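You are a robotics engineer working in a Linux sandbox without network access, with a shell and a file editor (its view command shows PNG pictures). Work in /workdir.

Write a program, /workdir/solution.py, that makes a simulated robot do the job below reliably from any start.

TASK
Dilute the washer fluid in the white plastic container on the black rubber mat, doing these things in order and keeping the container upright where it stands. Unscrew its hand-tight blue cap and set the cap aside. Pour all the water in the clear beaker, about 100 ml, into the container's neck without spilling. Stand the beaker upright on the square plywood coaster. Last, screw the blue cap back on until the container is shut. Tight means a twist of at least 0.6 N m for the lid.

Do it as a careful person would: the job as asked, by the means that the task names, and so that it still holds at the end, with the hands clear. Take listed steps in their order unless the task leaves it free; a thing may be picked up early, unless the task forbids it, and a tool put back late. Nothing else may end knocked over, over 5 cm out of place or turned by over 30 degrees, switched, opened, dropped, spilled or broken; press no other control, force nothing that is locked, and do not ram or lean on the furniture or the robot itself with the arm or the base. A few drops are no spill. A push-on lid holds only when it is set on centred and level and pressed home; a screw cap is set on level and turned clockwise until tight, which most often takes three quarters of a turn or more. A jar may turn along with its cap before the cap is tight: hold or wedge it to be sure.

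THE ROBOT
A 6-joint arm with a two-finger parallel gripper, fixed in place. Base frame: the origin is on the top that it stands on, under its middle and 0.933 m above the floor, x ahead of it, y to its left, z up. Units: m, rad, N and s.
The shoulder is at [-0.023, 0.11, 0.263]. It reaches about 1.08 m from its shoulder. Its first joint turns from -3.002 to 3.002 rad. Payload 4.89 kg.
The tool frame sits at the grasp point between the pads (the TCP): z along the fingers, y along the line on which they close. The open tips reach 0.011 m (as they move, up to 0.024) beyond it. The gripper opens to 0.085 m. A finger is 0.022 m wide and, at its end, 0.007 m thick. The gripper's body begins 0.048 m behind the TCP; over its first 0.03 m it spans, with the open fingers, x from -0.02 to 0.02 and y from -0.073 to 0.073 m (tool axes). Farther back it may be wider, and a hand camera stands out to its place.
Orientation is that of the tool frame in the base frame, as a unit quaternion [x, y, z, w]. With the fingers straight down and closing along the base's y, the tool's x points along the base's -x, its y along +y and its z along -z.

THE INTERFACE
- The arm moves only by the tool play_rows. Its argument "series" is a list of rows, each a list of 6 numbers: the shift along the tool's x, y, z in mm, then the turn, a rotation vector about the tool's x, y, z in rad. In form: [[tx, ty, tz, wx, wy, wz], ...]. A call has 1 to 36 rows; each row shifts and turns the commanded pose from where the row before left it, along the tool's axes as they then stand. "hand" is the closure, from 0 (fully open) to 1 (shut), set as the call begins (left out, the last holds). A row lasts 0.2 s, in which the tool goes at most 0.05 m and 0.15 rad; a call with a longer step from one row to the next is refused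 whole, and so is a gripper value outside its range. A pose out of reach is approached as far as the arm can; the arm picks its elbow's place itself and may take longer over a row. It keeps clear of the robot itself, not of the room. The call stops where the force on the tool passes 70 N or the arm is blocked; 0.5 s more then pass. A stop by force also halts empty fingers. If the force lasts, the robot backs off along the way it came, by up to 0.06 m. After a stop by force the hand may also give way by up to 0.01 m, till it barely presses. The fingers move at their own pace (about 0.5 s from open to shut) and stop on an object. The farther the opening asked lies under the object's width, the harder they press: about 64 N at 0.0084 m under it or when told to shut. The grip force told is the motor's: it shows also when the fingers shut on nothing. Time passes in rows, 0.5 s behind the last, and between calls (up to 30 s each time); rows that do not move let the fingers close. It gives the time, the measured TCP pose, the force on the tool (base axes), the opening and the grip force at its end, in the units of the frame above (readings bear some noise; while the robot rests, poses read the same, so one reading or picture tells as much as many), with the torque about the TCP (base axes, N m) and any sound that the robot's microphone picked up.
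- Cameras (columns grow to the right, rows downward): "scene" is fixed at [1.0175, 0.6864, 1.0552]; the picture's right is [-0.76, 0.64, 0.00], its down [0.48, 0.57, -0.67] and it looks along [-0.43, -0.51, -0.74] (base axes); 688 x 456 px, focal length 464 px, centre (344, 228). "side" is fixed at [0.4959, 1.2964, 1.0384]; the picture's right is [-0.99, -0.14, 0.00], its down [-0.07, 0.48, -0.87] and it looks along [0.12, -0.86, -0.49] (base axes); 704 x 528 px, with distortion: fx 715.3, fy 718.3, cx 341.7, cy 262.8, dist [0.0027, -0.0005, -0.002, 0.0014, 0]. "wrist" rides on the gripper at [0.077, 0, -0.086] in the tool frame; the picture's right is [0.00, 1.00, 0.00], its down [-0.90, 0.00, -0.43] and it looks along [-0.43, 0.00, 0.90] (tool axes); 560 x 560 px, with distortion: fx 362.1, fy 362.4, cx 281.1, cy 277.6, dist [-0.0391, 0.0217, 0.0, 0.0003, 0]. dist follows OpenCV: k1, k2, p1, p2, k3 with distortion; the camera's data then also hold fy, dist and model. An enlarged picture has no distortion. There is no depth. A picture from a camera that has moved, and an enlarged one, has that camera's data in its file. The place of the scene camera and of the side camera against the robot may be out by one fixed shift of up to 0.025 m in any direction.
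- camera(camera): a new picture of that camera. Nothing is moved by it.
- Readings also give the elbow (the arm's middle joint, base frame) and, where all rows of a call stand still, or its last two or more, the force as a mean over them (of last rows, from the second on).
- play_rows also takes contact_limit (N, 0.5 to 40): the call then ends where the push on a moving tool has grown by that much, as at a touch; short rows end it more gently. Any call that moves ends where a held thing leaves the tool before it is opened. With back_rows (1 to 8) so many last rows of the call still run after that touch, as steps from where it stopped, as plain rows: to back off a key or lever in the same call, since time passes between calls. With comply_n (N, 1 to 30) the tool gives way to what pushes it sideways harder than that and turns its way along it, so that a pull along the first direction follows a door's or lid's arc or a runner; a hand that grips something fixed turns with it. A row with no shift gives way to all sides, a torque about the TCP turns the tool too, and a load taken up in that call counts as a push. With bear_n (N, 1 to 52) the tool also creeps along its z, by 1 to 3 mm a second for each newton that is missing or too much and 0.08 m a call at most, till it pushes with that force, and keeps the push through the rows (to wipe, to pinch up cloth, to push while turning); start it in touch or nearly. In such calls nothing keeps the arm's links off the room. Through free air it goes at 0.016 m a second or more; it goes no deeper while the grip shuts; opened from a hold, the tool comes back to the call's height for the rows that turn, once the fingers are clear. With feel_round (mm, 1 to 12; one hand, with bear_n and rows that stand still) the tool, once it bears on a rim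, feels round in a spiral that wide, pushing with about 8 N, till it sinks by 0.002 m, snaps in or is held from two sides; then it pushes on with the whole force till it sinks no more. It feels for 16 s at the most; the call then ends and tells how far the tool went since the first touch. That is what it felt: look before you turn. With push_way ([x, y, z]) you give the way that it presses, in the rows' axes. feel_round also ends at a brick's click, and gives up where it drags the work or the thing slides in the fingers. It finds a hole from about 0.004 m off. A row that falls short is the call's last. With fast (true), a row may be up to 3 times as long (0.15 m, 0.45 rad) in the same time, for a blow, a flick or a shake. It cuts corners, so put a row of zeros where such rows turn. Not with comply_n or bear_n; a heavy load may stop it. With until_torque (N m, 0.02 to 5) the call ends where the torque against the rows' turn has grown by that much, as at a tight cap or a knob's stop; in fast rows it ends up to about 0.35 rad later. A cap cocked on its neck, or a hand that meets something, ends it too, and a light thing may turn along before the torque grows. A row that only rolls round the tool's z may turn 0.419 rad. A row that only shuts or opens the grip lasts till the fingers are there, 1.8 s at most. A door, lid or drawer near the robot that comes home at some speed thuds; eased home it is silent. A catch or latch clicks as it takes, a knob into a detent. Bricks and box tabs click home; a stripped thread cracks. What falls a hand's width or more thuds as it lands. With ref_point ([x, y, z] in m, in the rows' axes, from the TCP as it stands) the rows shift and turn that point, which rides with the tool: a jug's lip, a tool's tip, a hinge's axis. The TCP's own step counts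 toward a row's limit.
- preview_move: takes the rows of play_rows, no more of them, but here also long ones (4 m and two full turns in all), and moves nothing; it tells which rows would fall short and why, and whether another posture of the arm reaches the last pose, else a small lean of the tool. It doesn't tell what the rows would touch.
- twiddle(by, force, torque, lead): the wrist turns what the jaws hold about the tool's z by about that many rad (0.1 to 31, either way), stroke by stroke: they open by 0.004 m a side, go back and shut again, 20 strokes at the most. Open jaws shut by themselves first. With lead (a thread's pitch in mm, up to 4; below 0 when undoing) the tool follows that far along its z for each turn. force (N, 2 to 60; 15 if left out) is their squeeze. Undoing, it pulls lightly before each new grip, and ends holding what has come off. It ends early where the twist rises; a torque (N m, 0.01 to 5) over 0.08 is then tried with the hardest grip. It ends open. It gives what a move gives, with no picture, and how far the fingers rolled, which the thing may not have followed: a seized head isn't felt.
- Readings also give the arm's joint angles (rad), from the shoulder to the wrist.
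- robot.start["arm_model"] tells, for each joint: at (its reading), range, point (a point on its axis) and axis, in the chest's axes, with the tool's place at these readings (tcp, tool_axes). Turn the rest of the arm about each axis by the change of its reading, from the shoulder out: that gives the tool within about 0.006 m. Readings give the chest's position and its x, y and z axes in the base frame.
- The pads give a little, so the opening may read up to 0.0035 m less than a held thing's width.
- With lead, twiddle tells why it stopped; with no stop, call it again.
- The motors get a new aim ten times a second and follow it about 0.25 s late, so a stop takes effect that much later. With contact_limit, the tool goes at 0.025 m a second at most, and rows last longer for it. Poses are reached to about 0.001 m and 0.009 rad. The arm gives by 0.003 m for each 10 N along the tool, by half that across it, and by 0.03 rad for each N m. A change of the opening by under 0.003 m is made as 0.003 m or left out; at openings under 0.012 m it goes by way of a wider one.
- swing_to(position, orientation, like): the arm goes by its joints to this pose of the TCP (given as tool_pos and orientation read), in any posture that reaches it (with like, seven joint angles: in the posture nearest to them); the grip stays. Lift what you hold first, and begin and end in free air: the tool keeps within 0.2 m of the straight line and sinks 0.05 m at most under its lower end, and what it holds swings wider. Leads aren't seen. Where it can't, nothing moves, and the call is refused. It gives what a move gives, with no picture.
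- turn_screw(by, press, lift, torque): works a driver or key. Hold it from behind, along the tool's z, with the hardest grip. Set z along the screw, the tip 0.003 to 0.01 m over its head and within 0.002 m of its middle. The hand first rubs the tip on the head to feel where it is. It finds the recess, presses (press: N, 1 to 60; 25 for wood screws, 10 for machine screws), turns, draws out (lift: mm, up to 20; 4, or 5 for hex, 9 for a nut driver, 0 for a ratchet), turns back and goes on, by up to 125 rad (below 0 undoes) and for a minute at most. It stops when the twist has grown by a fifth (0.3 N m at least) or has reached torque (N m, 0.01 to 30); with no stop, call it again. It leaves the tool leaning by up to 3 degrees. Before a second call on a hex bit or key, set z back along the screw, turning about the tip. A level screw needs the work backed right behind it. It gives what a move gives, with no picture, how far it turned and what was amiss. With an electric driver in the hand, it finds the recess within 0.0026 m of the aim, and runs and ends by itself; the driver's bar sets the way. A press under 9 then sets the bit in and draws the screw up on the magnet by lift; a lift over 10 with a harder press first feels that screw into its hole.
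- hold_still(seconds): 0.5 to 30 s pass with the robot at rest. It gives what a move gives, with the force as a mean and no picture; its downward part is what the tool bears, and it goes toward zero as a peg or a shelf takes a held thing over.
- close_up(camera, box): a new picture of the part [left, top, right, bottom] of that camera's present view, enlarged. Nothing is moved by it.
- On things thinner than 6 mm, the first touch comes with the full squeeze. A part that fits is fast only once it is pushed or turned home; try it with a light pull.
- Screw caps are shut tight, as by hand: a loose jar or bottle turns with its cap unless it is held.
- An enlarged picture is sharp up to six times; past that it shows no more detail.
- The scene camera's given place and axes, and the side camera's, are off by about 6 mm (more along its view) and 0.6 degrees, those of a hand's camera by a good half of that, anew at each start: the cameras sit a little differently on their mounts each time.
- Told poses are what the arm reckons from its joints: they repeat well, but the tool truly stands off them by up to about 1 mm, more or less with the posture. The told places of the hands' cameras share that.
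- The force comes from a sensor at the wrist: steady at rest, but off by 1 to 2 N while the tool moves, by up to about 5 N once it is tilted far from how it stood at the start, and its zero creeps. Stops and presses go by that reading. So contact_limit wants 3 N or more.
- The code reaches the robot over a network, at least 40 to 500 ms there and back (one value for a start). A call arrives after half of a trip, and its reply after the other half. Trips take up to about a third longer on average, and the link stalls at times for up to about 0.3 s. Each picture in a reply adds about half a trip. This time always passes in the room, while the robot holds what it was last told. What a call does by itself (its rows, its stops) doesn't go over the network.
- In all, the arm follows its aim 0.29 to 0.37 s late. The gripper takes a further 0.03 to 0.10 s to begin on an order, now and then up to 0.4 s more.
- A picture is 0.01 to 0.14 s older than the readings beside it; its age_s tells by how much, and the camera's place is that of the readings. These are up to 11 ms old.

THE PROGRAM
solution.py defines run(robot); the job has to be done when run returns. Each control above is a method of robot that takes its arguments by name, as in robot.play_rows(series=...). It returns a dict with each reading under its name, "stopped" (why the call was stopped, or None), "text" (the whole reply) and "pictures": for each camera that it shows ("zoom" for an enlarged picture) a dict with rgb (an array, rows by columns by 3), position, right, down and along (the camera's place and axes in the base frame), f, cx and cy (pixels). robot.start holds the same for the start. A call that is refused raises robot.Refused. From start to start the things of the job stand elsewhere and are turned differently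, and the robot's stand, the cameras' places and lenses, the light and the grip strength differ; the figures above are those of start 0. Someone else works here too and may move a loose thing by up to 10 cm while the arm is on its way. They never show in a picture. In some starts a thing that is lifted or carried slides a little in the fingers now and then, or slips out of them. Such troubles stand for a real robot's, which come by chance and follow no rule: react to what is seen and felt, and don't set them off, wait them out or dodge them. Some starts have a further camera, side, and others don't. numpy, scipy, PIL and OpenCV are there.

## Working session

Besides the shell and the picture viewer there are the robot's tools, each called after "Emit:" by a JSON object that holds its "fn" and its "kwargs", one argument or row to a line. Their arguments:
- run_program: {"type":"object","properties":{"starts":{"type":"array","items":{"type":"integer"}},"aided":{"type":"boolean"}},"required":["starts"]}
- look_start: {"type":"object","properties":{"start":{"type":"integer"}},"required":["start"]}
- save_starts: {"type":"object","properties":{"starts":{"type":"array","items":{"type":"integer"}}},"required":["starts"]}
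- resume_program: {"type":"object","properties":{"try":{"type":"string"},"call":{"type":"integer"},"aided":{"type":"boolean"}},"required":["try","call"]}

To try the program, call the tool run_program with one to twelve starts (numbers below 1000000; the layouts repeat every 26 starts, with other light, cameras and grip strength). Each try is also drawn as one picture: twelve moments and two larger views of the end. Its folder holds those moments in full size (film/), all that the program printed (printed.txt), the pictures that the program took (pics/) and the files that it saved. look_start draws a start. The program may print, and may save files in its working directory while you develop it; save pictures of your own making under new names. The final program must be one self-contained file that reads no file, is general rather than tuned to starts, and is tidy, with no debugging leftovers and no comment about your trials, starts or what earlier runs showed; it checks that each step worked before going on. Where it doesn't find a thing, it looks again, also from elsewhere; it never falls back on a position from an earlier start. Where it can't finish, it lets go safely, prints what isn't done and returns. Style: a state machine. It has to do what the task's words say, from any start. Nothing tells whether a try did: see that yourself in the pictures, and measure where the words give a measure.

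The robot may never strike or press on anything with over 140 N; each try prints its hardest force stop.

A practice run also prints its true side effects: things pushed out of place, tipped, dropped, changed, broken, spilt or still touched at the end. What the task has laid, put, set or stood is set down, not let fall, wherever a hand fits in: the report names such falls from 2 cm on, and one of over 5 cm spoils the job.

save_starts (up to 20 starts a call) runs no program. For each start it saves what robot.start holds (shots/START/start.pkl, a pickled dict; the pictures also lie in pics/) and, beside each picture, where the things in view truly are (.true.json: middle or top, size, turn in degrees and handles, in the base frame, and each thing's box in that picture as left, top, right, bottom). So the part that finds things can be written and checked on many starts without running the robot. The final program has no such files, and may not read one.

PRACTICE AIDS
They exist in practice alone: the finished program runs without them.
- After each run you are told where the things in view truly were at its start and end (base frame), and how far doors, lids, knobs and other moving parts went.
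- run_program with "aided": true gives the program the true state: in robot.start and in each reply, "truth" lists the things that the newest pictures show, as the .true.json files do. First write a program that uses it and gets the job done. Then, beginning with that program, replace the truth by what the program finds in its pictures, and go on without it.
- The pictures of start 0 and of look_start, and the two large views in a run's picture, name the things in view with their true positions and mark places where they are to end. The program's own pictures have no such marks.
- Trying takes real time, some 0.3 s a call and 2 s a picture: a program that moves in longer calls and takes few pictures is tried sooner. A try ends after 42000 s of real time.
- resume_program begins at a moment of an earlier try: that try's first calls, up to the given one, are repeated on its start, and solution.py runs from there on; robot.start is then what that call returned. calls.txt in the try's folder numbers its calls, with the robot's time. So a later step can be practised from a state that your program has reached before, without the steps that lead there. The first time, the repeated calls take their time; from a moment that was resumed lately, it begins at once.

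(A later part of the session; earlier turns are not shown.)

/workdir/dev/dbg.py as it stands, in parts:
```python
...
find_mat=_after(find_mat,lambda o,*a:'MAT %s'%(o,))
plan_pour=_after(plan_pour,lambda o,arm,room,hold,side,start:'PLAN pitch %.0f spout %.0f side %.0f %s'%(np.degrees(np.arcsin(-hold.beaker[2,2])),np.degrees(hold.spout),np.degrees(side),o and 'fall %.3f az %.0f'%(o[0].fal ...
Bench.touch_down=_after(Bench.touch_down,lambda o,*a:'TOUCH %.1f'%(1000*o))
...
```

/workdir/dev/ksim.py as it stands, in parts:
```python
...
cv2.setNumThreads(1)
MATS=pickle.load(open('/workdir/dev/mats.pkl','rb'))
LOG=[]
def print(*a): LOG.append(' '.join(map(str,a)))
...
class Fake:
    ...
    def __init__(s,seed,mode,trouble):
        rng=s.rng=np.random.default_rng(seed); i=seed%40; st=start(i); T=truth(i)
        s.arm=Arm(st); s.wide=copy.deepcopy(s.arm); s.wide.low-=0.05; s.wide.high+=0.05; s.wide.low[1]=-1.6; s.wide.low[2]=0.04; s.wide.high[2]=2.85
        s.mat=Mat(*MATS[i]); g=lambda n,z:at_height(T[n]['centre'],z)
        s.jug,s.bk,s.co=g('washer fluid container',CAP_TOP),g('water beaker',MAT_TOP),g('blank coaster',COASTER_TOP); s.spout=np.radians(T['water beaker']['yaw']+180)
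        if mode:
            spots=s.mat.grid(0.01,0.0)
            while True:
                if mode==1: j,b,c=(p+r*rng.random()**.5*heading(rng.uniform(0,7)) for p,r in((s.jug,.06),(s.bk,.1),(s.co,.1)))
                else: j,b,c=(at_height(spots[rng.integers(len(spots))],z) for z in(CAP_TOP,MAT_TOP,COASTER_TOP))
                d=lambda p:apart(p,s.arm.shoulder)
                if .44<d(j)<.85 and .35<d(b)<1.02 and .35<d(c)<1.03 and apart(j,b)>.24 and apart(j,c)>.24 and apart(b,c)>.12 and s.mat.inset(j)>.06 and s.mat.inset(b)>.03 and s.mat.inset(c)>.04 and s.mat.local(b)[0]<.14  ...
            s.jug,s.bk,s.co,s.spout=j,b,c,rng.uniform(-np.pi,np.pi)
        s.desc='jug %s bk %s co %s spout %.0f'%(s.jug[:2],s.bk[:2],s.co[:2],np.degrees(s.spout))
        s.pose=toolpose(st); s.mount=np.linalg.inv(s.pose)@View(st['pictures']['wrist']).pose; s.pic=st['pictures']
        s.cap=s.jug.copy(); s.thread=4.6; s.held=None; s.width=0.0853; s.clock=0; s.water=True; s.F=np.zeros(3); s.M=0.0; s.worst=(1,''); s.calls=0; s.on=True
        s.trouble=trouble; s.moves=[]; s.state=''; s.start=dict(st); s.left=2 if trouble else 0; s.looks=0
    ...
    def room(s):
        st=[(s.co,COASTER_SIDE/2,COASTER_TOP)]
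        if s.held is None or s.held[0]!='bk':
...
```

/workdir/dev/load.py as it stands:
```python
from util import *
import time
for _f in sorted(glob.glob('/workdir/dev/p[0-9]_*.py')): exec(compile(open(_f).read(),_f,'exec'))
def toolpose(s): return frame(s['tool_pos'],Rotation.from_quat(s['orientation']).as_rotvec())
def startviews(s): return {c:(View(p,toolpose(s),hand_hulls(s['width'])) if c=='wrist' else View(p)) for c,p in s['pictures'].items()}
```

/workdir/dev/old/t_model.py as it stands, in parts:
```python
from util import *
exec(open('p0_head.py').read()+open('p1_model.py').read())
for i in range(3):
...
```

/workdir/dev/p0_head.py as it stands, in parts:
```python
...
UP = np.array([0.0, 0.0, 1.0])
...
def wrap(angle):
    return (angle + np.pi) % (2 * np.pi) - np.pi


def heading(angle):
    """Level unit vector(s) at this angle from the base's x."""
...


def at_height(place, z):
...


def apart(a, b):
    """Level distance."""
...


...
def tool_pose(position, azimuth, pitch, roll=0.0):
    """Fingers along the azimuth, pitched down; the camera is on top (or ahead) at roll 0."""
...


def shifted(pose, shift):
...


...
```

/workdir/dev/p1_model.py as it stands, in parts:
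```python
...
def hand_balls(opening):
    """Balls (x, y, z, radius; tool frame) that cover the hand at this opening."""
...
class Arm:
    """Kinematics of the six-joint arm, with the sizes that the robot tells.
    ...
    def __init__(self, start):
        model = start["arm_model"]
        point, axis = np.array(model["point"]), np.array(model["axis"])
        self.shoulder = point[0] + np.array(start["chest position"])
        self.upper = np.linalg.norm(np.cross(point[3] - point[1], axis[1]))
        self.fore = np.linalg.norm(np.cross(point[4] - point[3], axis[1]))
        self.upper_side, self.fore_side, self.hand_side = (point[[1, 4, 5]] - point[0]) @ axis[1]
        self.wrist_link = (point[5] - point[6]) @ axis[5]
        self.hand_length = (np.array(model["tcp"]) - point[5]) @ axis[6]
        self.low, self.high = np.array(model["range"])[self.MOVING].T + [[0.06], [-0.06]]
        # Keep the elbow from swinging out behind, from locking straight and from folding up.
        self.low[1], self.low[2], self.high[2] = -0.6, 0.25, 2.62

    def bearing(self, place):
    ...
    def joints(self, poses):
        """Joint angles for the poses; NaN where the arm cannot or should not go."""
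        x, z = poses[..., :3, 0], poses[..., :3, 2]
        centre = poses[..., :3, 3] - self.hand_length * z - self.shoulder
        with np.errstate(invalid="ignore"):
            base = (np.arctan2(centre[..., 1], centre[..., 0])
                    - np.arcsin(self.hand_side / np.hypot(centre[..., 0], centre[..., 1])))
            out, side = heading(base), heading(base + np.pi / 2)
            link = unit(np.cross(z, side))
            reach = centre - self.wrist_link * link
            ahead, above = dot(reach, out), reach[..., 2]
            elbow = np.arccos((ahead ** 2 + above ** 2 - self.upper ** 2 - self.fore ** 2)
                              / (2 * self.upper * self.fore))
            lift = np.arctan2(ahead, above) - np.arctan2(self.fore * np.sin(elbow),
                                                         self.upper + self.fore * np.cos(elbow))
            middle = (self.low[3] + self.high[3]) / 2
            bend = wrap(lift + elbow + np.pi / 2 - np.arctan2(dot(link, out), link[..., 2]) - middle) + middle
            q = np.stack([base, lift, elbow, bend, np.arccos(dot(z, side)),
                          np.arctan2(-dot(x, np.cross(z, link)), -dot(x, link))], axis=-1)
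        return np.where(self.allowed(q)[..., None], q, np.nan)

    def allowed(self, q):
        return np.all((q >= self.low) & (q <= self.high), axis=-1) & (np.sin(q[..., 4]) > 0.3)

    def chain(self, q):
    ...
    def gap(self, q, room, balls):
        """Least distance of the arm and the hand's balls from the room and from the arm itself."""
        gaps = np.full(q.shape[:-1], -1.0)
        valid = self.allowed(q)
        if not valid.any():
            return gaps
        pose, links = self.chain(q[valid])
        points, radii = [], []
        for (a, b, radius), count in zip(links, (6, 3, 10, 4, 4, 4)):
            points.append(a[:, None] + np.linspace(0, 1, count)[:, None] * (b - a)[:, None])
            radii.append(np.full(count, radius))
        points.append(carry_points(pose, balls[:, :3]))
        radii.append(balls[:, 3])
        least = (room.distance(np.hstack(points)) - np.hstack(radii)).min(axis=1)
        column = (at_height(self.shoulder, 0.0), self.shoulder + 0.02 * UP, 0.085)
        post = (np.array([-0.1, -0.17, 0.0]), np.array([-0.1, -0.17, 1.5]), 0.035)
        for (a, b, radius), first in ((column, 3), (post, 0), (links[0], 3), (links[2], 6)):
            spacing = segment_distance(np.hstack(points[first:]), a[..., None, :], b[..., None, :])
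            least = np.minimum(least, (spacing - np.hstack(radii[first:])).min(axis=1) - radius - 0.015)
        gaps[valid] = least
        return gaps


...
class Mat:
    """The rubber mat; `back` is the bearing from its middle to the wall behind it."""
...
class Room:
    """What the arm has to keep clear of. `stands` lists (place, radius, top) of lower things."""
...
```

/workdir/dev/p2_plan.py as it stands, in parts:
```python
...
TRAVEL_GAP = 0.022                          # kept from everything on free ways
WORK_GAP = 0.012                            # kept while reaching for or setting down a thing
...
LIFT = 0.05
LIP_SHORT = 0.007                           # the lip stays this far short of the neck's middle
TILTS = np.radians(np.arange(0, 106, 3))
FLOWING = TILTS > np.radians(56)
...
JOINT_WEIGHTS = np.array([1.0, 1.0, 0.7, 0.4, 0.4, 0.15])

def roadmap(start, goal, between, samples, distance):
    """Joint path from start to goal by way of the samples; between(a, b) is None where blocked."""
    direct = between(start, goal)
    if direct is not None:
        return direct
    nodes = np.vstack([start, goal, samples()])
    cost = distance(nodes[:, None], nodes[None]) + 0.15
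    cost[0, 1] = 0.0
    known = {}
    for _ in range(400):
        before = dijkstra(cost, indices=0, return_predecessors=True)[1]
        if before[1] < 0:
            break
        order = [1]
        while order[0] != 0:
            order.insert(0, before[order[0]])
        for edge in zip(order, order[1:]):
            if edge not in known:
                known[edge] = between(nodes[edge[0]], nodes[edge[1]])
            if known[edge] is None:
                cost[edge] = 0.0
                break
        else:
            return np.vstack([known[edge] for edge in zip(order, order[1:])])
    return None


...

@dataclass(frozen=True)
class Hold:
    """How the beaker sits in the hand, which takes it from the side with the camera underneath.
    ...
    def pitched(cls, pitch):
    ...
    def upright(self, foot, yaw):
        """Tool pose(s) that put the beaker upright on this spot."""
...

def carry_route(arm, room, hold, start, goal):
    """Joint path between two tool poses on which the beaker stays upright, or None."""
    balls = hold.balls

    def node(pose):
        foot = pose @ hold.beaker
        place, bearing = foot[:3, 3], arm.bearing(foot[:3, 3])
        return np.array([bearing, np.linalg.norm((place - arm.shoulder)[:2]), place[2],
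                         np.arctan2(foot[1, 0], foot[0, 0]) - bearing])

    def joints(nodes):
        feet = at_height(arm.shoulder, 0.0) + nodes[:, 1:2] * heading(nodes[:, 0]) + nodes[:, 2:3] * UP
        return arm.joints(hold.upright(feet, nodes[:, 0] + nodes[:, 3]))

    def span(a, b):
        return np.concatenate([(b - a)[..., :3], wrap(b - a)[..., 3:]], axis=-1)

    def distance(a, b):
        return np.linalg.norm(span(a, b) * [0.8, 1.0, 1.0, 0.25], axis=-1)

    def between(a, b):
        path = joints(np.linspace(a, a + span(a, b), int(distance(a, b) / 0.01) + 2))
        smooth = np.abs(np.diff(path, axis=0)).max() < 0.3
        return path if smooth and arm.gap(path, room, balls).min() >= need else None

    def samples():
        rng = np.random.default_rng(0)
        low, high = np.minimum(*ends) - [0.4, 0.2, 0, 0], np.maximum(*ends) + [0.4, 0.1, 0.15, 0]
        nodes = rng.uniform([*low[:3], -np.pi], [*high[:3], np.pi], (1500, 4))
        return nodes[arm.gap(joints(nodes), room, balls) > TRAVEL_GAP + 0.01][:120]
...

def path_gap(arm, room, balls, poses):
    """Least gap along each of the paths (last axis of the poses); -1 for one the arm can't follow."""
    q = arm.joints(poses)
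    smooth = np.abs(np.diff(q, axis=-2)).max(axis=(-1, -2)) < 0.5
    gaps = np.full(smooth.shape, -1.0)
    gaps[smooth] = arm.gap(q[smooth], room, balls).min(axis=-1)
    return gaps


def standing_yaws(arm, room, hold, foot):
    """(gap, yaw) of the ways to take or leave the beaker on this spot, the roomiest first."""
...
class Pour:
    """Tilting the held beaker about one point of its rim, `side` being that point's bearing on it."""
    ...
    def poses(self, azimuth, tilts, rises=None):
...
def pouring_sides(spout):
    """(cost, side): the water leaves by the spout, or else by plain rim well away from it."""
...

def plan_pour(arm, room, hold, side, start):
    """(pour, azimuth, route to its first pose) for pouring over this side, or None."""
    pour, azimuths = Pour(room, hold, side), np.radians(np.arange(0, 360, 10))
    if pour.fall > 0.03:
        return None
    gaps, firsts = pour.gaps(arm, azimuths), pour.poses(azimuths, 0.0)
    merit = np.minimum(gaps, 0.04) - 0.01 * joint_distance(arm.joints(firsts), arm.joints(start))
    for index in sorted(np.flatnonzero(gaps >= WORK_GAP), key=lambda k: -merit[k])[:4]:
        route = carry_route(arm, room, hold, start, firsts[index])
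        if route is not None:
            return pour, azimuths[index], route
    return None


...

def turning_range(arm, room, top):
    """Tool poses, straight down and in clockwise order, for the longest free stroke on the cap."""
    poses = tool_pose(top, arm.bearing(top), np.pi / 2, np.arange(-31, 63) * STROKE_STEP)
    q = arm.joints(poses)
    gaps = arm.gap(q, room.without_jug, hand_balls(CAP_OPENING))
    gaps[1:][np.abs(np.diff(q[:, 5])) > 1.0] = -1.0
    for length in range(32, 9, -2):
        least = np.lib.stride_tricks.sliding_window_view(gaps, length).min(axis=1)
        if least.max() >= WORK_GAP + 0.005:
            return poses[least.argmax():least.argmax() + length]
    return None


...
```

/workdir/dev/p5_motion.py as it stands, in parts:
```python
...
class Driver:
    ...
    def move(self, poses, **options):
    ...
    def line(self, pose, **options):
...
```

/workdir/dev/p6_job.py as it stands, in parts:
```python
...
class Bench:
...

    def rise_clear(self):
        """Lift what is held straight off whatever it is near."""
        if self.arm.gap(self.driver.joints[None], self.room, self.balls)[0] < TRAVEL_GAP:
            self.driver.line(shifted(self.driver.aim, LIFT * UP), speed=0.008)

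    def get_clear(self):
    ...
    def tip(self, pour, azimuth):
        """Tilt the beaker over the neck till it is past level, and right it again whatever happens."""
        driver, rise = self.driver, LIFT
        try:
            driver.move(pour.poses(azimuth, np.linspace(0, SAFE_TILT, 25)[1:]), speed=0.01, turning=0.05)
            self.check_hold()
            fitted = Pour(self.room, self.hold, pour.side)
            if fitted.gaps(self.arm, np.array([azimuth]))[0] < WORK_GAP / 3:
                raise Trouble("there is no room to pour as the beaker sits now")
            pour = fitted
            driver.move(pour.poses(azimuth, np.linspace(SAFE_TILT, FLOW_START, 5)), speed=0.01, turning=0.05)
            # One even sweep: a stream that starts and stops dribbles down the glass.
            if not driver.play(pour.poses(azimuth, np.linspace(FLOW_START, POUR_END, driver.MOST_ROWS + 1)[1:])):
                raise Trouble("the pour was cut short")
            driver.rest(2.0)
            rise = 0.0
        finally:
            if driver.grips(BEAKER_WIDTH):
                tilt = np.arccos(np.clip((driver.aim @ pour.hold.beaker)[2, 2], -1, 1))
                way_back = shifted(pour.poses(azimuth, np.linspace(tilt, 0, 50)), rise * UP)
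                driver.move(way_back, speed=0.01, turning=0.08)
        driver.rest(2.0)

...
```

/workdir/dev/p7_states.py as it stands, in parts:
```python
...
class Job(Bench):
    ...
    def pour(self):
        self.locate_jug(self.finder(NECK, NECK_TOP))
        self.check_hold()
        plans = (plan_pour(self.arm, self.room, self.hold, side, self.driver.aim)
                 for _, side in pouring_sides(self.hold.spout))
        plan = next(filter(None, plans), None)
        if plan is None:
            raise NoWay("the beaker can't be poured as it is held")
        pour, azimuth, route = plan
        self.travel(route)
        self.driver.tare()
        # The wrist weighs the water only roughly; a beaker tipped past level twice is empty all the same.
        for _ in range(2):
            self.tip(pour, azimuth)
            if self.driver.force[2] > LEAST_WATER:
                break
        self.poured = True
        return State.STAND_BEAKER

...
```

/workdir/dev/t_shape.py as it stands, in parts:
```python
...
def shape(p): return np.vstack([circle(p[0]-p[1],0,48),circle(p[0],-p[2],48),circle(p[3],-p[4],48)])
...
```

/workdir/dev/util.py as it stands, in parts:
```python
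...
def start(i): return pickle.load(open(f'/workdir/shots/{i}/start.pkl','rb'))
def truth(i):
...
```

```bash
cd /workdir/dev; mkdir -p old/v2; cp p[0-9]_*.py old/v2/; python - <<'E'
def sub(f,old,new):
    s=open(f).read(); assert s.count(old)==1,(f,old,s.count(old)); open(f,'w').write(s.replace(old,new))
sub('p1_model.py','''.T + [[0.06], [-0.06]]
        # Keep the elbow from swinging out behind, from locking straight and from folding up.
        self.low[1], self.low[2], self.high[2] = -0.6, 0.25, 2.62
''','''.T + [[0.02], [-0.02]]
        # Keep the elbow from swinging out behind, from locking straight and from folding up.
        self.low[1], self.low[2], self.high[2] = -0.7, 0.1, 2.7
''')
sub('p1_model.py','''        return np.where(self.allowed(q)[..., None], q, np.nan)

    def allowed(self, q):
        return np.all((q >= self.low) & (q <= self.high), axis=-1) & (np.sin(q[..., 4]) > 0.3)
''','''        return np.where(self.slack(q)[..., None] > 0, q, np.nan)

    def slack(self, q):
        """How far the arm is from a joint's limit, from its full reach and from a flat wrist, as a length."""
        to_limits = np.minimum(np.minimum(q - self.low, self.high - q).min(axis=-1), np.sin(q[..., 4]) - 0.2)
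        return np.minimum(0.15 * to_limits, 2 * (self.upper + self.fore) * (1 - np.cos(q[..., 2] / 2)))
''')
sub('p1_model.py','''        """Least distance of the arm and the hand's balls from the room and from the arm itself."""
        gaps = np.full(q.shape[:-1], -1.0)
        valid = self.allowed(q)
''','''        """Least distance of the arm and the hand's balls from the room, the arm itself and its limits."""
        gaps, slack = np.full(q.shape[:-1], -1.0), self.slack(q)
        valid = slack > 0
''')
sub('p1_model.py','        gaps[valid] = least\n','        gaps[valid] = np.minimum(least, slack[valid])\n')
s=open('p2_plan.py').read()
a=s.index('def roadmap('); b=s.index('@dataclass(frozen=True)\nclass Hold')
s=s[:a]+'''def roadmap(arm, room, balls, ends, samples, joints, span, weights):
    """Joint path between two end nodes, by way of sample nodes where need be; or None.

    joints(nodes) gives the joint angles at nodes, and span(a, b) the step from one node to another.
    """
    def distance(a, b):
        return np.linalg.norm(span(a, b) * weights, axis=-1)

    def between(a, b):
        way = np.linspace(a, a + span(a, b), int(distance(a, b) / 0.01) + 2)
        # Near an end that is itself cramped, less room has to do.
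        need = np.minimum(TRAVEL_GAP, (end_gaps - 0.002 + 0.04 * distance(way[:, None], ends)).min(axis=1))
        path = joints(way)
        return path if np.abs(np.diff(path, axis=0)).max() < 0.3 and np.all(arm.gap(path, room, balls) >= need) else None

    end_gaps = arm.gap(joints(ends), room, balls)
    if end_gaps[0] < -0.02 or end_gaps[1] < 0:
        return None
    direct = between(*ends)
    if direct is not None:
        return direct
    nodes = np.vstack([ends, samples[arm.gap(joints(samples), room, balls) > TRAVEL_GAP + 0.01][:120]])
    cost, known = distance(nodes[:, None], nodes[None]) + 0.15, {}
    for _ in range(400):
        before = dijkstra(cost, indices=0, return_predecessors=True)[1]
        if before[1] < 0:
            break
        order = [1]
        while order[0] != 0:
            order.insert(0, before[order[0]])
        for edge in zip(order, order[1:]):
            if edge not in known:
                known[edge] = between(nodes[edge[0]], nodes[edge[1]])
            if known[edge] is None:
                cost[edge] = 0.0
                break
        else:
            return np.vstack([known[edge] for edge in zip(order, order[1:])])
    return None


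def joint_distance(a, b):
    return np.linalg.norm((a - b) * JOINT_WEIGHTS, axis=-1)


def free_route(arm, room, balls, start, goal):
    """Joint path between two tool poses, or None."""
    ends, rng = arm.joints(np.array([start, goal])), np.random.default_rng(0)
    samples = (ends[0] + rng.random((1500, 1)) * (ends[1] - ends[0])
               + rng.random((1500, 1)) * rng.normal(0.0, [0.45, 0.5, 0.5, 0.75, 0.6, 0.6], (1500, 6)))
    return roadmap(arm, room, balls, ends, samples, lambda q: q, lambda a, b: b - a, JOINT_WEIGHTS)


'''+s[b:]
a=s.index('def carry_route('); b=s.index('def path_gap(')
s=s[:a]+'''def carry_route(arm, room, hold, start, goal):
    """Joint path between two tool poses on which the beaker stays upright, or None."""
    def node(pose):
        """The bearing, distance and height of the beaker's foot, and its turn against that bearing."""
        foot = pose @ hold.beaker
        place, bearing = foot[:3, 3], arm.bearing(foot[:3, 3])
        return [bearing, apart(place, arm.shoulder), place[2], np.arctan2(foot[1, 0], foot[0, 0]) - bearing]

    def joints(nodes):
        feet = at_height(arm.shoulder, 0.0) + nodes[:, 1:2] * heading(nodes[:, 0]) + nodes[:, 2:3] * UP
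        return arm.joints(hold.upright(feet, nodes[:, 0] + nodes[:, 3]))

    def span(a, b):
        return np.concatenate([(b - a)[..., :3], wrap(b - a)[..., 3:]], axis=-1)

    ends = np.array([node(start), node(goal)])
    low, high = np.minimum(*ends)[:3] - [0.4, 0.2, 0.0], np.maximum(*ends)[:3] + [0.4, 0.1, 0.15]
    samples = np.random.default_rng(0).uniform([*low, -np.pi], [*high, np.pi], (1500, 4))
    return roadmap(arm, room, hold.balls, ends, samples, joints, span, [0.8, 1.0, 1.0, 0.25])


'''+s[b:]
open('p2_plan.py','w').write(s)
E
python - <<'E'
import os; os.chdir('/workdir/dev')
from load import *
a=Arm(start(0)); print(a.upper,a.fore,a.wrist_link,a.hand_length,a.hand_side)
for d in np.arange(.82,.92,.01):
    print(round(d,2),[a.joints(tool_pose(a.shoulder*[1,1,0]+[d,0,z],0,np.pi/2))[2].round(2) for z in (.306,.336,.356)])
E
```

```text
0.4250730146934944 0.3920287582425275 0.09989759000000004 0.24203817999999994 0.133977
0.82 [np.float64(0.72), np.float64(0.64), np.float64(0.57)]
0.83 [np.float64(0.66), np.float64(0.56), np.float64(0.48)]
0.84 [np.float64(0.58), np.float64(0.47), np.float64(0.38)]
0.85 [np.float64(0.49), np.float64(0.36), np.float64(0.23)]
0.86 [np.float64(0.39), np.float64(0.2), np.float64(nan)]
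0.87 [np.float64(0.24), np.float64(nan), np.float64(nan)]
0.88 [np.float64(nan), np.float64(nan), np.float64(nan)]
0.89 [np.float64(nan), np.float64(nan), np.float64(nan)]
0.9 [np.float64(nan), np.float64(nan), np.float64(nan)]
0.91 [np.float64(nan), np.float64(nan), np.float64(nan)]
0.92 [np.float64(nan), np.float64(nan), np.float64(nan)]
```

```bash
cd /workdir/dev; cat > sub.py <<'E'
def sub(f,old,new):
    s=open(f).read(); assert s.count(old)==1,(f,old,s.count(old)); open(f,'w').write(s.replace(old,new))
def between(f,a,b,new):
    s=open(f).read(); i=s.index(a); j=s.index(b,i) if b else len(s); open(f,'w').write(s[:i]+new+s[j:])
E
python - <<'E'
from sub import *
between('p2_plan.py','def plan_pour(','def turning_range(','''def plan_pour(arm, room, hold, side, start, spare):
    """(pour, azimuth, route to its first pose) for pouring over this side with room to spare, or None."""
    pour, azimuths = Pour(room, hold, side), np.radians(np.arange(0, 360, 10))
    if pour.fall > HIGHEST_FALL - spare:
        return None
    gaps, firsts = pour.gaps(arm, azimuths), pour.poses(azimuths, 0.0)
    merit = np.minimum(gaps, 0.05) - 0.01 * joint_distance(arm.joints(firsts), arm.joints(start))
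    for index in sorted(np.flatnonzero(gaps >= WORK_GAP + spare), key=lambda k: -merit[k])[:4]:
        route = carry_route(arm, room, hold, start, firsts[index])
        if route is not None:
            return pour, azimuths[index], route
    return None


def beaker_grasps(arm, room, foot, spout, coaster, pouring):
    """Yield (hold, yaw) for taking the beaker so that the rest of its way is open, the best first."""
    options = []
    for pitch in np.radians([30, 40, 50, 60, 70, 80]):
        hold = Hold.pitched(pitch)
        on_coaster = standing_yaws(arm, room, hold, coaster)
        for gap, yaw in standing_yaws(arm, room, hold, foot):
            side_of_spout = wrap(spout - yaw)
            cost = (abs(pitch - np.radians(45)) + 60 * max(0.035 - gap, 0.0)
                    + (40 * max(0.03 - on_coaster[0][0], 0.0) if on_coaster else 5.0)
                    + 2.0 * (np.radians(70) < abs(side_of_spout) < np.radians(125)))
            options += [(cost + extra + 100 * (max(SPARES) - spare), replace(hold, spout=side_of_spout), yaw, side, spare)
                        for extra, side in (pouring_sides(side_of_spout) if pouring else [(0.0, None)])
                        for spare in SPARES[:1 + pouring]]
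    hopeless = set()
    for _, hold, yaw, side, spare in sorted(options, key=lambda option: option[0]):
        if pouring:
            kind = (round(hold.beaker[0, 0], 2), round(side / np.radians(15)), side == hold.spout, spare)
            if kind in hopeless or not plan_pour(arm, room, hold, side, hold.upright(foot + LIFT * UP, yaw), spare):
                hopeless.add(kind)
                continue
        yield hold, yaw


''')
sub('p2_plan.py','''TILTS = np''','''HIGHEST_FALL = 0.03                         # of the water, from the lip to the neck
SPARES = (0.014, 0.003, -0.004)             # room to spare in a pour: as wished, at least, and after a slide
TILTS = np''')
sub('p7_states.py','''self.hold, side, self.driver.aim)
                 for _, side in pouring_sides(self.hold.spout))''','''self.hold, side, self.driver.aim, spare)
                 for spare in SPARES[1:] for _, side in pouring_sides(self.hold.spout))''')
sub('p6_job.py','''                way_back = shifted(pour.poses(azimuth, np.linspace(tilt, 0, 50)), rise * UP)
                driver.move(way_back, speed=0.01, turning=0.08)''','''                driver.move(self.lifted(pour.poses(azimuth, np.linspace(tilt, 0, 50)), rise), speed=0.01, turning=0.08)''')
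sub('p6_job.py','''    def rise_clear(self):
        """Lift what is held straight off whatever it is near."""
        if self.arm.gap(self.driver.joints[None], self.room, self.balls)[0] < TRAVEL_GAP:
            self.driver.line(shifted(self.driver.aim, LIFT * UP), speed=0.008)
''','''    def lifted(self, poses, rise):
        """The poses raised by this much, or by as much of it as the arm reaches."""
        for share in np.linspace(1.0, 0.0, 6):
            raised = shifted(poses, share * rise * UP)
            if np.isfinite(self.arm.joints(raised)).all():
                return raised
        return poses

    def rise_clear(self):
        """Lift what is held straight off whatever it is near."""
        if self.arm.gap(self.driver.joints[None], self.room, self.balls)[0] < TRAVEL_GAP:
            self.driver.line(self.lifted(self.driver.aim, LIFT), speed=0.008)
''')
sub('dbg.py','lambda o,arm,room,hold,side,start:','lambda o,arm,room,hold,side,start,spare:')
E
timeout 580 python ksim.py 0 0 "range(40)" | cut -c1-210
```

```text
0 ok t=412 looks 30 cpu 10 worst (-0.0077, 'CALIBRATE') jug [0.59  0.055] bk [0.883 0.225] co [0.988 0.153] spout 188 | ['   pour pitch 80 spout 36 side 36 fall 0.010']
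1 ok t=410 looks 30 cpu 8 worst (-0.0048, 'CALIBRATE') jug [ 0.222 -0.423] bk [ 0.85  -0.444] co [ 0.668 -0.769] spout 262 | ['   pour pitch 50 spout 10 side 10 fall 0.010']
2 ok t=412 looks 30 cpu 7 worst (0.0033, 'SET_CAP_ASIDE') jug [ 0.345 -0.472] bk [ 0.764 -0.48 ] co [ 0.593 -0.761] spout 63 | ['   pour pitch 69 spout 1 side 1 fall 0.011']
3 ok t=399 looks 30 cpu 8 worst (0.0033, 'SET_CAP_ASIDE') jug [ 0.331 -0.734] bk [ 0.521 -0.576] co [ 0.597 -0.699] spout 26 | ['   pour pitch 60 spout 38 side 38 fall 0.010']
4 ok t=403 looks 30 cpu 6 worst (0.0033, 'SET_CAP_ASIDE') jug [ 0.578 -0.235] bk [0.81  0.257] co [0.915 0.023] spout 252 | ['   pour pitch 61 spout -8 side -8 fall 0.010']
5 ok t=399 looks 30 cpu 7 worst (0.0033, 'SET_CAP_ASIDE') jug [ 0.218 -0.544] bk [ 0.615 -0.595] co [ 0.863 -0.561] spout 244 | ['   pour pitch 50 spout -4 side -4 fall 0.011']
6 ok t=411 looks 30 cpu 6 worst (0.0033, 'SET_CAP_ASIDE') jug [ 0.551 -0.654] bk [ 0.69  -0.356] co [ 0.898 -0.546] spout 77 | ['   pour pitch 48 spout -13 side -13 fall 0.010']
7 ok t=397 looks 30 cpu 7 worst (0.0033, 'SET_CAP_ASIDE') jug [ 0.578 -0.155] bk [ 0.827 -0.061] co [0.915 0.205] spout 305 | ['   pour pitch 52 spout 37 side 37 fall 0.010']
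8 ok t=396 looks 30 cpu 5 worst (0.0033, 'SET_CAP_ASIDE') jug [ 0.535 -0.027] bk [1.014 0.289] co [0.89  0.012] spout 17 | ['   pour pitch 50 spout 14 side 14 fall 0.010']
9 ok t=408 looks 30 cpu 7 worst (0.0032, 'POUR') jug [ 0.298 -0.458] bk [ 0.881 -0.374] co [ 0.657 -0.565] spout 259 | ['   pour pitch 70 spout -1 side -1 fall 0.011']
10 ok t=391 looks 27 cpu 9 worst (0.0033, 'SET_CAP_ASIDE') jug [0.853 0.286] bk [0.764 0.01 ] co [0.354 0.198] spout 72 | ['   pour pitch 39 spout 56 side 56 fall 0.010']
11 ok t=413 looks 30 cpu 8 worst (0.0033, 'SET_CAP_ASIDE') jug [0.861 0.23 ] bk [ 0.58  -0.034] co [0.469 0.329] spout 160 | ['   pour pitch 51 spout -45 side -45 fall 0.011']
12 ok t=390 looks 30 cpu 7 worst (0.0033, 'SET_CAP_ASIDE') jug [ 0.334 -0.592] bk [ 0.676 -0.526] co [ 0.862 -0.626] spout 72 | ['   pour pitch 59 spout 1 side 1 fall 0.011']
13 ok t=416 looks 30 cpu 7 worst (0.0033, 'SET_CAP_ASIDE') jug [0.792 0.326] bk [ 0.418 -0.031] co [0.369 0.26 ] spout 96 | ['   pour pitch 49 spout -130 side 45 fall 0.013']
14 ok t=406 looks 30 cpu 7 worst (0.0033, 'SET_CAP_ASIDE') jug [ 0.215 -0.62 ] bk [ 0.811 -0.62 ] co [ 0.64 -0.67] spout 236 | ['   pour pitch 51 spout -31 side -31 fall 0.010']
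15 ok t=416 looks 30 cpu 5 worst (0.0033, 'SET_CAP_ASIDE') jug [ 0.354 -0.531] bk [ 0.545 -0.491] co [ 0.548 -0.79 ] spout 23 | ['   pour pitch 58 spout -148 side 0 fall 0.013']
16 ok t=396 looks 30 cpu 19 worst (0.0033, 'SET_CAP_ASIDE') jug [ 0.614 -0.237] bk [0.913 0.099] co [ 0.882 -0.082] spout 351 | ['   pour pitch 50 spout 1 side 1 fall 0.011']
17 ok t=399 looks 30 cpu 5 worst (0.0033, 'SET_CAP_ASIDE') jug [ 0.646 -0.214] bk [0.89  0.272] co [ 0.98  -0.027] spout 232 | ['   pour pitch 51 spout -66 side -66 fall 0.015']
18 ok t=416 looks 30 cpu 6 worst (-0.0091, 'CALIBRATE') jug [ 0.326 -0.502] bk [ 0.638 -0.683] co [ 0.808 -0.659] spout 266 | ['   pour pitch 48 spout 30 side 30 fall 0.010']
19 ok t=397 looks 30 cpu 5 worst (0.0033, 'SET_CAP_ASIDE') jug [0.873 0.029] bk [0.71  0.164] co [ 0.513 -0.02 ] spout 152 | ['   pour pitch 50 spout 147 side 0 fall 0.013']
20 ok t=390 looks 30 cpu 10 worst (0.0033, 'SET_CAP_ASIDE') jug [ 0.754 -0.134] bk [1.044 0.193] co [0.93  0.095] spout 297 | ['   pour pitch 40 spout -30 side -30 fall 0.010']
21 ok t=396 looks 30 cpu 6 worst (0.0033, 'SET_CAP_ASIDE') jug [0.53  0.018] bk [0.811 0.358] co [1.006 0.109] spout 279 | ['   pour pitch 70 spout -1 side -1 fall 0.011']
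22 ok t=391 looks 30 cpu 6 worst (0.0033, 'SET_CAP_ASIDE') jug [ 0.243 -0.714] bk [ 0.48  -0.555] co [ 0.582 -0.686] spout 69 | ['   pour pitch 68 spout -2 side -2 fall 0.011']
23 ok t=400 looks 30 cpu 6 worst (0.002, 'POUR') jug [ 0.613 -0.238] bk [0.7   0.139] co [1.056 0.144] spout 1 | ['   pour pitch 59 spout 2 side 2 fall 0.011']
24 ok t=400 looks 30 cpu 11 worst (0.0033, 'SET_CAP_ASIDE') jug [ 0.72  -0.064] bk [0.962 0.243] co [1.012 0.357] spout 311 | ['   pour pitch 49 spout -1 side -1 fall 0.011']
25 ok t=401 looks 30 cpu 6 worst (0.0033, 'SET_CAP_ASIDE') jug [ 0.818 -0.02 ] bk [ 0.543 -0.002] co [0.601 0.244] spout 80 | ['   pour pitch 48 spout -4 side -4 fall 0.011']
26 ok t=420 looks 30 cpu 7 worst (0.0033, 'SET_CAP_ASIDE') jug [0.59  0.055] bk [0.883 0.225] co [0.988 0.153] spout 188 | ['   pour pitch 80 spout 34 side 34 fall 0.010']
27 ok t=412 looks 30 cpu 6 worst (0.0033, 'SET_CAP_ASIDE') jug [ 0.222 -0.423] bk [ 0.85  -0.444] co [ 0.668 -0.769] spout 262 | ['   pour pitch 49 spout -2 side -2 fall 0.011']
28 ok t=410 looks 30 cpu 7 worst (0.0033, 'SET_CAP_ASIDE') jug [ 0.345 -0.472] bk [ 0.764 -0.48 ] co [ 0.593 -0.761] spout 63 | ['   pour pitch 69 spout 0 side 0 fall 0.011']
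29 ok t=409 looks 30 cpu 8 worst (0.0033, 'SET_CAP_ASIDE') jug [ 0.331 -0.734] bk [ 0.521 -0.576] co [ 0.597 -0.699] spout 26 | ['   pour pitch 51 spout 39 side 39 fall 0.011']
30 ok t=409 looks 30 cpu 5 worst (0.0033, 'SET_CAP_ASIDE') jug [ 0.578 -0.235] bk [0.81  0.257] co [0.915 0.023] spout 252 | ['   pour pitch 60 spout -8 side -8 fall 0.010']
31 ok t=401 looks 30 cpu 5 worst (0.0033, 'SET_CAP_ASIDE') jug [ 0.218 -0.544] bk [ 0.615 -0.595] co [ 0.863 -0.561] spout 244 | ['   pour pitch 51 spout -3 side -3 fall 0.011']
32 ok t=412 looks 33 cpu 6 worst (0.0033, 'SET_CAP_ASIDE') jug [ 0.551 -0.654] bk [ 0.69  -0.356] co [ 0.898 -0.546] spout 77 | ['   pour pitch 50 spout -9 side -9 fall 0.010']
33 ok t=401 looks 30 cpu 5 worst (0.0033, 'SET_CAP_ASIDE') jug [ 0.578 -0.155] bk [ 0.827 -0.061] co [0.915 0.205] spout 305 | ['   pour pitch 50 spout 41 side 41 fall 0.011']
34 ok t=393 looks 30 cpu 6 worst (0.0033, 'SET_CAP_ASIDE') jug [ 0.535 -0.027] bk [1.014 0.289] co [0.89  0.012] spout 17 | ['   pour pitch 49 spout 17 side 17 fall 0.011']
35 ok t=414 looks 30 cpu 6 worst (0.0033, 'SET_CAP_ASIDE') jug [ 0.298 -0.458] bk [ 0.881 -0.375] co [ 0.657 -0.565] spout 259 | ['   pour pitch 80 spout -2 side -2 fall 0.011']
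36 ok t=409 looks 30 cpu 7 worst (0.0033, 'SET_CAP_ASIDE') jug [0.853 0.286] bk [0.764 0.01 ] co [0.354 0.198] spout 72 | ['   pour pitch 41 spout 66 side 66 fall 0.016']
37 ok t=412 looks 30 cpu 15 worst (0.0033, 'SET_CAP_ASIDE') jug [0.861 0.23 ] bk [ 0.58  -0.034] co [0.469 0.329] spout 160 | ['   pour pitch 57 spout 59 side 59 fall 0.010']
38 ok t=406 looks 30 cpu 5 worst (0.0033, 'SET_CAP_ASIDE') jug [ 0.334 -0.592] bk [ 0.676 -0.526] co [ 0.862 -0.626] spout 72 | ['   pour pitch 61 spout 1 side 1 fall 0.011']
39 ok t=411 looks 30 cpu 6 worst (0.0033, 'SET_CAP_ASIDE') jug [0.792 0.326] bk [ 0.418 -0.031] co [0.369 0.26 ] spout 96 | ['   pour pitch 51 spout -130 side 45 fall 0.013']
failed 0 of 40
```

```bash
cd /workdir/dev; cat > x5.py <<'E'
from load import *
M=pickle.load(open('mats.pkl','rb'))
for i in range(40):
    s=start(i); arm=Arm(s); T=truth(i); room=Room(Mat(*M[i]),at_height(T['washer fluid container']['centre'],.3),(),-0.005)
    q=arm.joints(toolpose(s)[None])
    g=arm.gap(q,room,hand_balls(.085))[0]
    far=replace(room.without_jug,mat=Mat(room.mat.middle+heading(room.mat.back)*0.1,room.mat.back))
    if g<0.03: print(i,g,arm.gap(q,far,hand_balls(.085))[0],arm.slack(q),q)
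E
python x5.py; timeout 560 python ksim.py 1 1 "range(100,200)" > /tmp/k1.txt; grep -c . /tmp/k1.txt; tail -1 /tmp/k1.txt; grep -v "~moved\|~slip" /tmp/k1.txt | grep -v "ok t=.*worst (0.00[23]" | cut -c1-200
```

```text
0 -0.009204723772431062 -0.009204723772431062 [0.0573] [[ 0.6475 -0.318   1.4852  1.1671  1.5708  0.6475]]
1 -0.0075316811662637095 -0.0075316811662637095 [0.1096] [[-1.972   0.0304  1.3765  1.4069  1.5708 -1.972 ]]
18 -0.011367296746086303 -0.011367296746086303 [0.099] [[-1.9927 -0.0398  1.326   1.2862  1.5708 -1.9927]]
22 0.010789364236450605 0.010789364236450605 [0.093] [[-1.8883 -0.0801  1.483   1.4055  1.5721 -1.8883]]
29 0.0004720335822340771 0.0004720335822340771 [0.0985] [[-1.9381 -0.0431  1.3121  1.269   1.5708 -1.9381]]
37 0.02947952916979455 0.0593070552101473 [0.081] [[ 0.4115 -0.16    1.4192  1.2629  1.5724  0.4115]]
282
failed 13 of 100
106 FAIL t=845 looks 86 cpu 31 worst (0.0033, 'SET_CAP_ASIDE') jug [0.6471 0.0716] bk [0.8482 0.2212] co [1.0434 0.2341] spout -63 | ['   pour pitch 59 spout 20 side 20 fall 0.011']
      STAND_BEAKER: there is no free way for the arm
      STAND_BEAKER: there is no free way for the arm
      STAND_BEAKER: there is no free way for the arm
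      STAND_BEAKER: there is no free way for the arm
      STAND_BEAKER: there is no free way for the arm
      STAND_BEAKER: there is no free way for the arm
107 FAIL t=511 looks 56 cpu 21 worst (0.0033, 'SET_CAP_ASIDE') jug [ 0.1747 -0.4327] bk [ 0.8796 -0.5084] co [ 0.7283 -0.7332] spout -30 | ['   pour pitch 43 spout -0 side -0 fall 0.011']
      FETCH_CAP: the arm did not arrive (left)
      FETCH_CAP: there is no free way for the arm
      FETCH_CAP: there is no free way for the arm
      FETCH_CAP: there is no free way for the arm
      FETCH_CAP: there is no free way for the arm
      FETCH_CAP: there is no free way for the arm
113 ok t=419 looks 34 cpu 6 worst (0.0016, 'FETCH_CAP') jug [ 0.5936 -0.1157] bk [ 0.8323 -0.0816] co [0.8869 0.141 ] spout -77 | ['   pour pitch 60 spout 35 side 35 fall 0.010']
      FETCH_CAP: the arm did not arrive (left)
114 FAIL t=455 looks 52 cpu 8 worst (0.0172, 'SET_CAP_ASIDE') jug [0.5629 0.0159] bk [1.0281 0.2247] co [ 0.8749 -0.0645] spout -23 | []
      SET_CAP_ASIDE: the fingers do not hold what they should
      TAKE_BEAKER: the beaker is out of reach
      TAKE_BEAKER: the beaker is out of reach
      TAKE_BEAKER: the beaker is out of reach
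      TAKE_BEAKER: the beaker is out of reach
      STAND_BEAKER: the fingers do not hold what they should
120 FAIL t=897 looks 93 cpu 28 worst (-0.0073, 'CALIBRATE') jug [0.6285 0.0274] bk [0.8378 0.2655] co [1.0401 0.1839] spout 136 | ['   pour pitch 81 spout 21 side 21 fall 0.011']
      STAND_BEAKER: there is no free way for the arm
      STAND_BEAKER: there is no free way for the arm
      STAND_BEAKER: there is no free way for the arm
      STAND_BEAKER: there is no free way for the arm
      STAND_BEAKER: there is no free way for the arm
121 FAIL t=497 looks 55 cpu 9 worst (-0.0053, 'CALIBRATE') jug [ 0.2162 -0.4651] bk [ 0.8323 -0.5227] co [ 0.6556 -0.7448] spout 47 | ['   pour pitch 38 spout 6 side 6 fall 0.011']
      SET_CAP_ASIDE: the fingers do not hold what they should
      FETCH_CAP: there is no free way for the arm
      FETCH_CAP: there is no free way for the arm
      FETCH_CAP: there is no free way for the arm
      FETCH_CAP: there is no free way for the arm
      FETCH_CAP: there is no free way for the arm
      TAKE_BEAKER: the arm did not arrive (left)
      STAND_BEAKER: the fingers do not hold what they should
128 ok t=405 looks 32 cpu 6 worst (0.0076, 'POUR') jug [ 0.5884 -0.0485] bk [0.9448 0.3068] co [0.8197 0.0733] spout 115 | ['   pour pitch 59 spout 25 side 25 fall 0.011']
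      SET_CAP_ASIDE: the fingers do not hold what they should
133 ok t=421 looks 31 cpu 7 worst (0.0067, 'POUR') jug [0.8132 0.285 ] bk [ 0.4586 -0.0304] co [0.4566 0.3016] spout 92 | ['   pour pitch 49 spout -127 side -45 fall 0.013']
      SET_CAP_ASIDE: the fingers do not hold what they should
      STAND_BEAKER: the fingers do not hold what they should
      STAND_BEAKER: the fingers do not hold what they should
137 ok t=405 looks 32 cpu 8 worst (0.0077, 'FETCH_CAP') jug [ 0.6267 -0.1619] bk [0.8685 0.2103] co [ 0.9128 -0.0397] spout 25 | ['   pour pitch 50 spout 18 side 18 fall 0.011']
      SET_CAP_ASIDE: the fingers do not hold what they should
138 ok t=425 looks 34 cpu 6 worst (-0.0096, 'CALIBRATE') jug [ 0.2721 -0.5142] bk [ 0.6551 -0.6011] co [ 0.8203 -0.684 ] spout -85 | ['   pour pitch 40 spout 1 side 1 fall 0.011']
      FETCH_CAP: the arm did not arrive (left)
      TAKE_BEAKER: the arm did not arrive (left)
140 ok t=409 looks 31 cpu 7 worst (0.0076, 'POUR') jug [ 0.7134 -0.1008] bk [1.0698 0.1429] co [0.8923 0.1725] spout -85 | ['   pour pitch 42 spout -57 side -57 fall 0.015']
      SET_CAP_ASIDE: the fingers do not hold what they should
      STAND_BEAKER: the fingers do not hold what they should
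      STAND_BEAKER: the fingers do not hold what they should
143 ok t=421 looks 32 cpu 6 worst (0.0077, 'FETCH_CAP') jug [ 0.6294 -0.2674] bk [0.7782 0.1737] co [0.9763 0.1329] spout -32 | ['   pour pitch 51 spout 9 side 9 fall 0.010']
      SET_CAP_ASIDE: the fingers do not hold what they should
145 ok t=411 looks 31 cpu 8 worst (0.0077, 'FETCH_CAP') jug [ 0.8377 -0.0443] bk [0.5941 0.0027] co [0.5486 0.2526] spout -78 | ['   pour pitch 50 spout -2 side -2 fall 0.011']
      SET_CAP_ASIDE: the fingers do not hold what they should
      TAKE_BEAKER: the arm did not arrive (left)
      SET_CAP_ASIDE: the fingers do not hold what they should
      TAKE_BEAKER: the arm did not arrive (left)
158 FAIL t=518 looks 56 cpu 9 worst (0.0033, 'SET_CAP_ASIDE') jug [ 0.3623 -0.5708] bk [ 0.7126 -0.5361] co [ 0.9139 -0.5757] spout 3 | ['   pour pitch 53 spout 126 side 0 fall 0.013']
      FETCH_CAP: there is no free way for the arm
      FETCH_CAP: there is no free way for the arm
      FETCH_CAP: there is no free way for the arm
      FETCH_CAP: there is no free way for the arm
      FETCH_CAP: there is no free way for the arm
      FETCH_CAP: there is no free way for the arm
159 FAIL t=387 looks 60 cpu 5 worst (0.0577, 'CALIBRATE') jug [0.786  0.3465] bk [0.4516 0.0036] co [0.4226 0.3106] spout -9 | []
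      CALIBRATE: the views of the cap do not agree
      CALIBRATE: the views of the cap do not agree
      CALIBRATE: the views of the cap do not agree
      CALIBRATE: the views of the cap do not agree
      CALIBRATE: the views of the cap do not agree
      CALIBRATE: the views of the cap do not agree
160 ok t=684 looks 62 cpu 14 worst (-0.0073, 'CALIBRATE') jug [0.6256 0.0573] bk [0.8143 0.2185] co [1.017  0.2115] spout -85 | ['   pour pitch 61 spout 5 side 5 fall 0.011']
      STAND_BEAKER: there is no free way for the arm
      STAND_BEAKER: there is no free way for the arm
      STAND_BEAKER: there is no free way for the arm
      TAKE_BEAKER: the arm did not arrive (left)
161 ok t=401 looks 30 cpu 6 worst (-0.0051, 'CALIBRATE') jug [ 0.2361 -0.4616] bk [ 0.8376 -0.3968] co [ 0.6949 -0.6972] spout 105 | ['   pour pitch 51 spout 43 side 43 fall 0.011']
      STAND_BEAKER: the fingers do not hold what they should
165 ok t=412 looks 33 cpu 6 worst (-0.0032, 'SET_CAP_ASIDE') jug [ 0.1926 -0.576 ] bk [ 0.6985 -0.5678] co [ 0.9257 -0.4927] spout -139 | ['   pour pitch 50 spout -19 side -19 fall 0.011']
      SET_CAP_ASIDE: the fingers do not hold what they should
166 ok t=419 looks 33 cpu 10 worst (-0.0032, 'SET_CAP_ASIDE') jug [ 0.5313 -0.7012] bk [ 0.6125 -0.3663] co [ 0.8707 -0.5348] spout -94 | ['   pour pitch 60 spout -51 side -51 fall 0.010']
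      SET_CAP_ASIDE: the fingers do not hold what they should
      STAND_BEAKER: the fingers do not hold what they should
      SET_CAP_ASIDE: the fingers do not hold what they should
      STAND_BEAKER: the fingers do not hold what they should
      CALIBRATE: the views of the cap do not agree
      STAND_BEAKER: the fingers do not hold what they should
173 ok t=448 looks 35 cpu 7 worst (-0.0032, 'SET_CAP_ASIDE') jug [0.7935 0.297 ] bk [ 0.4968 -0.0333] co [0.4113 0.2275] spout -99 | ['   pour pitch 52 spout 45 side 45 fall 0.011']
      SET_CAP_ASIDE: the fingers do not hold what they should
      STAND_BEAKER: the fingers do not hold what they should
178 FAIL t=844 looks 85 cpu 19 worst (-0.0086, 'CALIBRATE') jug [ 0.3756 -0.4853] bk [ 0.6413 -0.6877] co [ 0.7805 -0.7039] spout 109 | ['   pour pitch 59 spout -126 side 0 fall 0.013']
      STAND_BEAKER: there is no free way for the arm
      STAND_BEAKER: there is no free way for the arm
      STAND_BEAKER: there is no free way for the arm
      STAND_BEAKER: there is no free way for the arm
      STAND_BEAKER: there is no free way for the arm
      STAND_BEAKER: there is no free way for the arm
      STAND_BEAKER: there is no free way for the arm
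179 FAIL t=715 looks 62 cpu 106 worst (0.0057, 'SET_CAP_ASIDE') jug [ 0.9092 -0.0116] bk [0.6704 0.1115] co [ 0.5154 -0.0565] spout 10 | ['   pour pitch 42 spout -10 side -10 fall 0.010']
      SET_CAP_ASIDE: the fingers do not hold what they should
      STAND_BEAKER: there is no free way for the arm
      SET_CAP_ON: there is no free way for the arm
      SET_CAP_ON: there is no free way for the arm
      SET_CAP_ON: there is no free way for the arm
      SET_CAP_ON: there is no free way for the arm
181 FAIL t=509 looks 56 cpu 10 worst (0.0033, 'SET_CAP_ASIDE') jug [ 0.5005 -0.0262] bk [0.779  0.2991] co [0.9319 0.051 ] spout 96 | ['   pour pitch 49 spout -1 side -1 fall 0.011']
      FETCH_CAP: there is no free way for the arm
      FETCH_CAP: there is no free way for the arm
      FETCH_CAP: there is no free way for the arm
      FETCH_CAP: there is no free way for the arm
      FETCH_CAP: there is no free way for the arm
      FETCH_CAP: there is no free way for the arm
      STAND_BEAKER: the fingers do not hold what they should
186 FAIL t=869 looks 88 cpu 29 worst (0.0033, 'SET_CAP_ASIDE') jug [0.5782 0.0122] bk [0.9138 0.1368] co [1.06   0.1832] spout -88 | ['   pour pitch 50 spout -15 side -15 fall 0.010']
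      STAND_BEAKER: there is no free way for the arm
      PARK_BEAKER: the fingers do not hold what they should
      STAND_BEAKER: there is no free way for the arm
      STAND_BEAKER: there is no free way for the arm
      STAND_BEAKER: there is no free way for the arm
190 FAIL t=488 looks 56 cpu 10 worst (0.0033, 'SET_CAP_ASIDE') jug [ 0.6145 -0.211 ] bk [0.7965 0.1584] co [0.9916 0.0186] spout 41 | ['   pour pitch 50 spout 32 side 32 fall 0.010']
      FETCH_CAP: there is no free way for the arm
      FETCH_CAP: there is no free way for the arm
      FETCH_CAP: there is no free way for the arm
      FETCH_CAP: there is no free way for the arm
      FETCH_CAP: there is no free way for the arm
      FETCH_CAP: there is no free way for the arm
      STAND_BEAKER: the fingers do not hold what they should
196 FAIL t=387 looks 60 cpu 6 worst (0.0706, 'CALIBRATE') jug [0.798  0.2984] bk [0.8476 0.027 ] co [0.3873 0.201 ] spout -152 | []
      CALIBRATE: the views of the cap do not agree
      CALIBRATE: the views of the cap do not agree
      CALIBRATE: the views of the cap do not agree
      CALIBRATE: the views of the cap do not agree
      CALIBRATE: the views of the cap do not agree
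      CALIBRATE: the views of the cap do not agree
      CALIBRATE: the views of the cap do not agree
      SET_CAP_ASIDE: the fingers do not hold what they should
      STAND_BEAKER: the fingers do not hold what they should
failed 13 of 100
```

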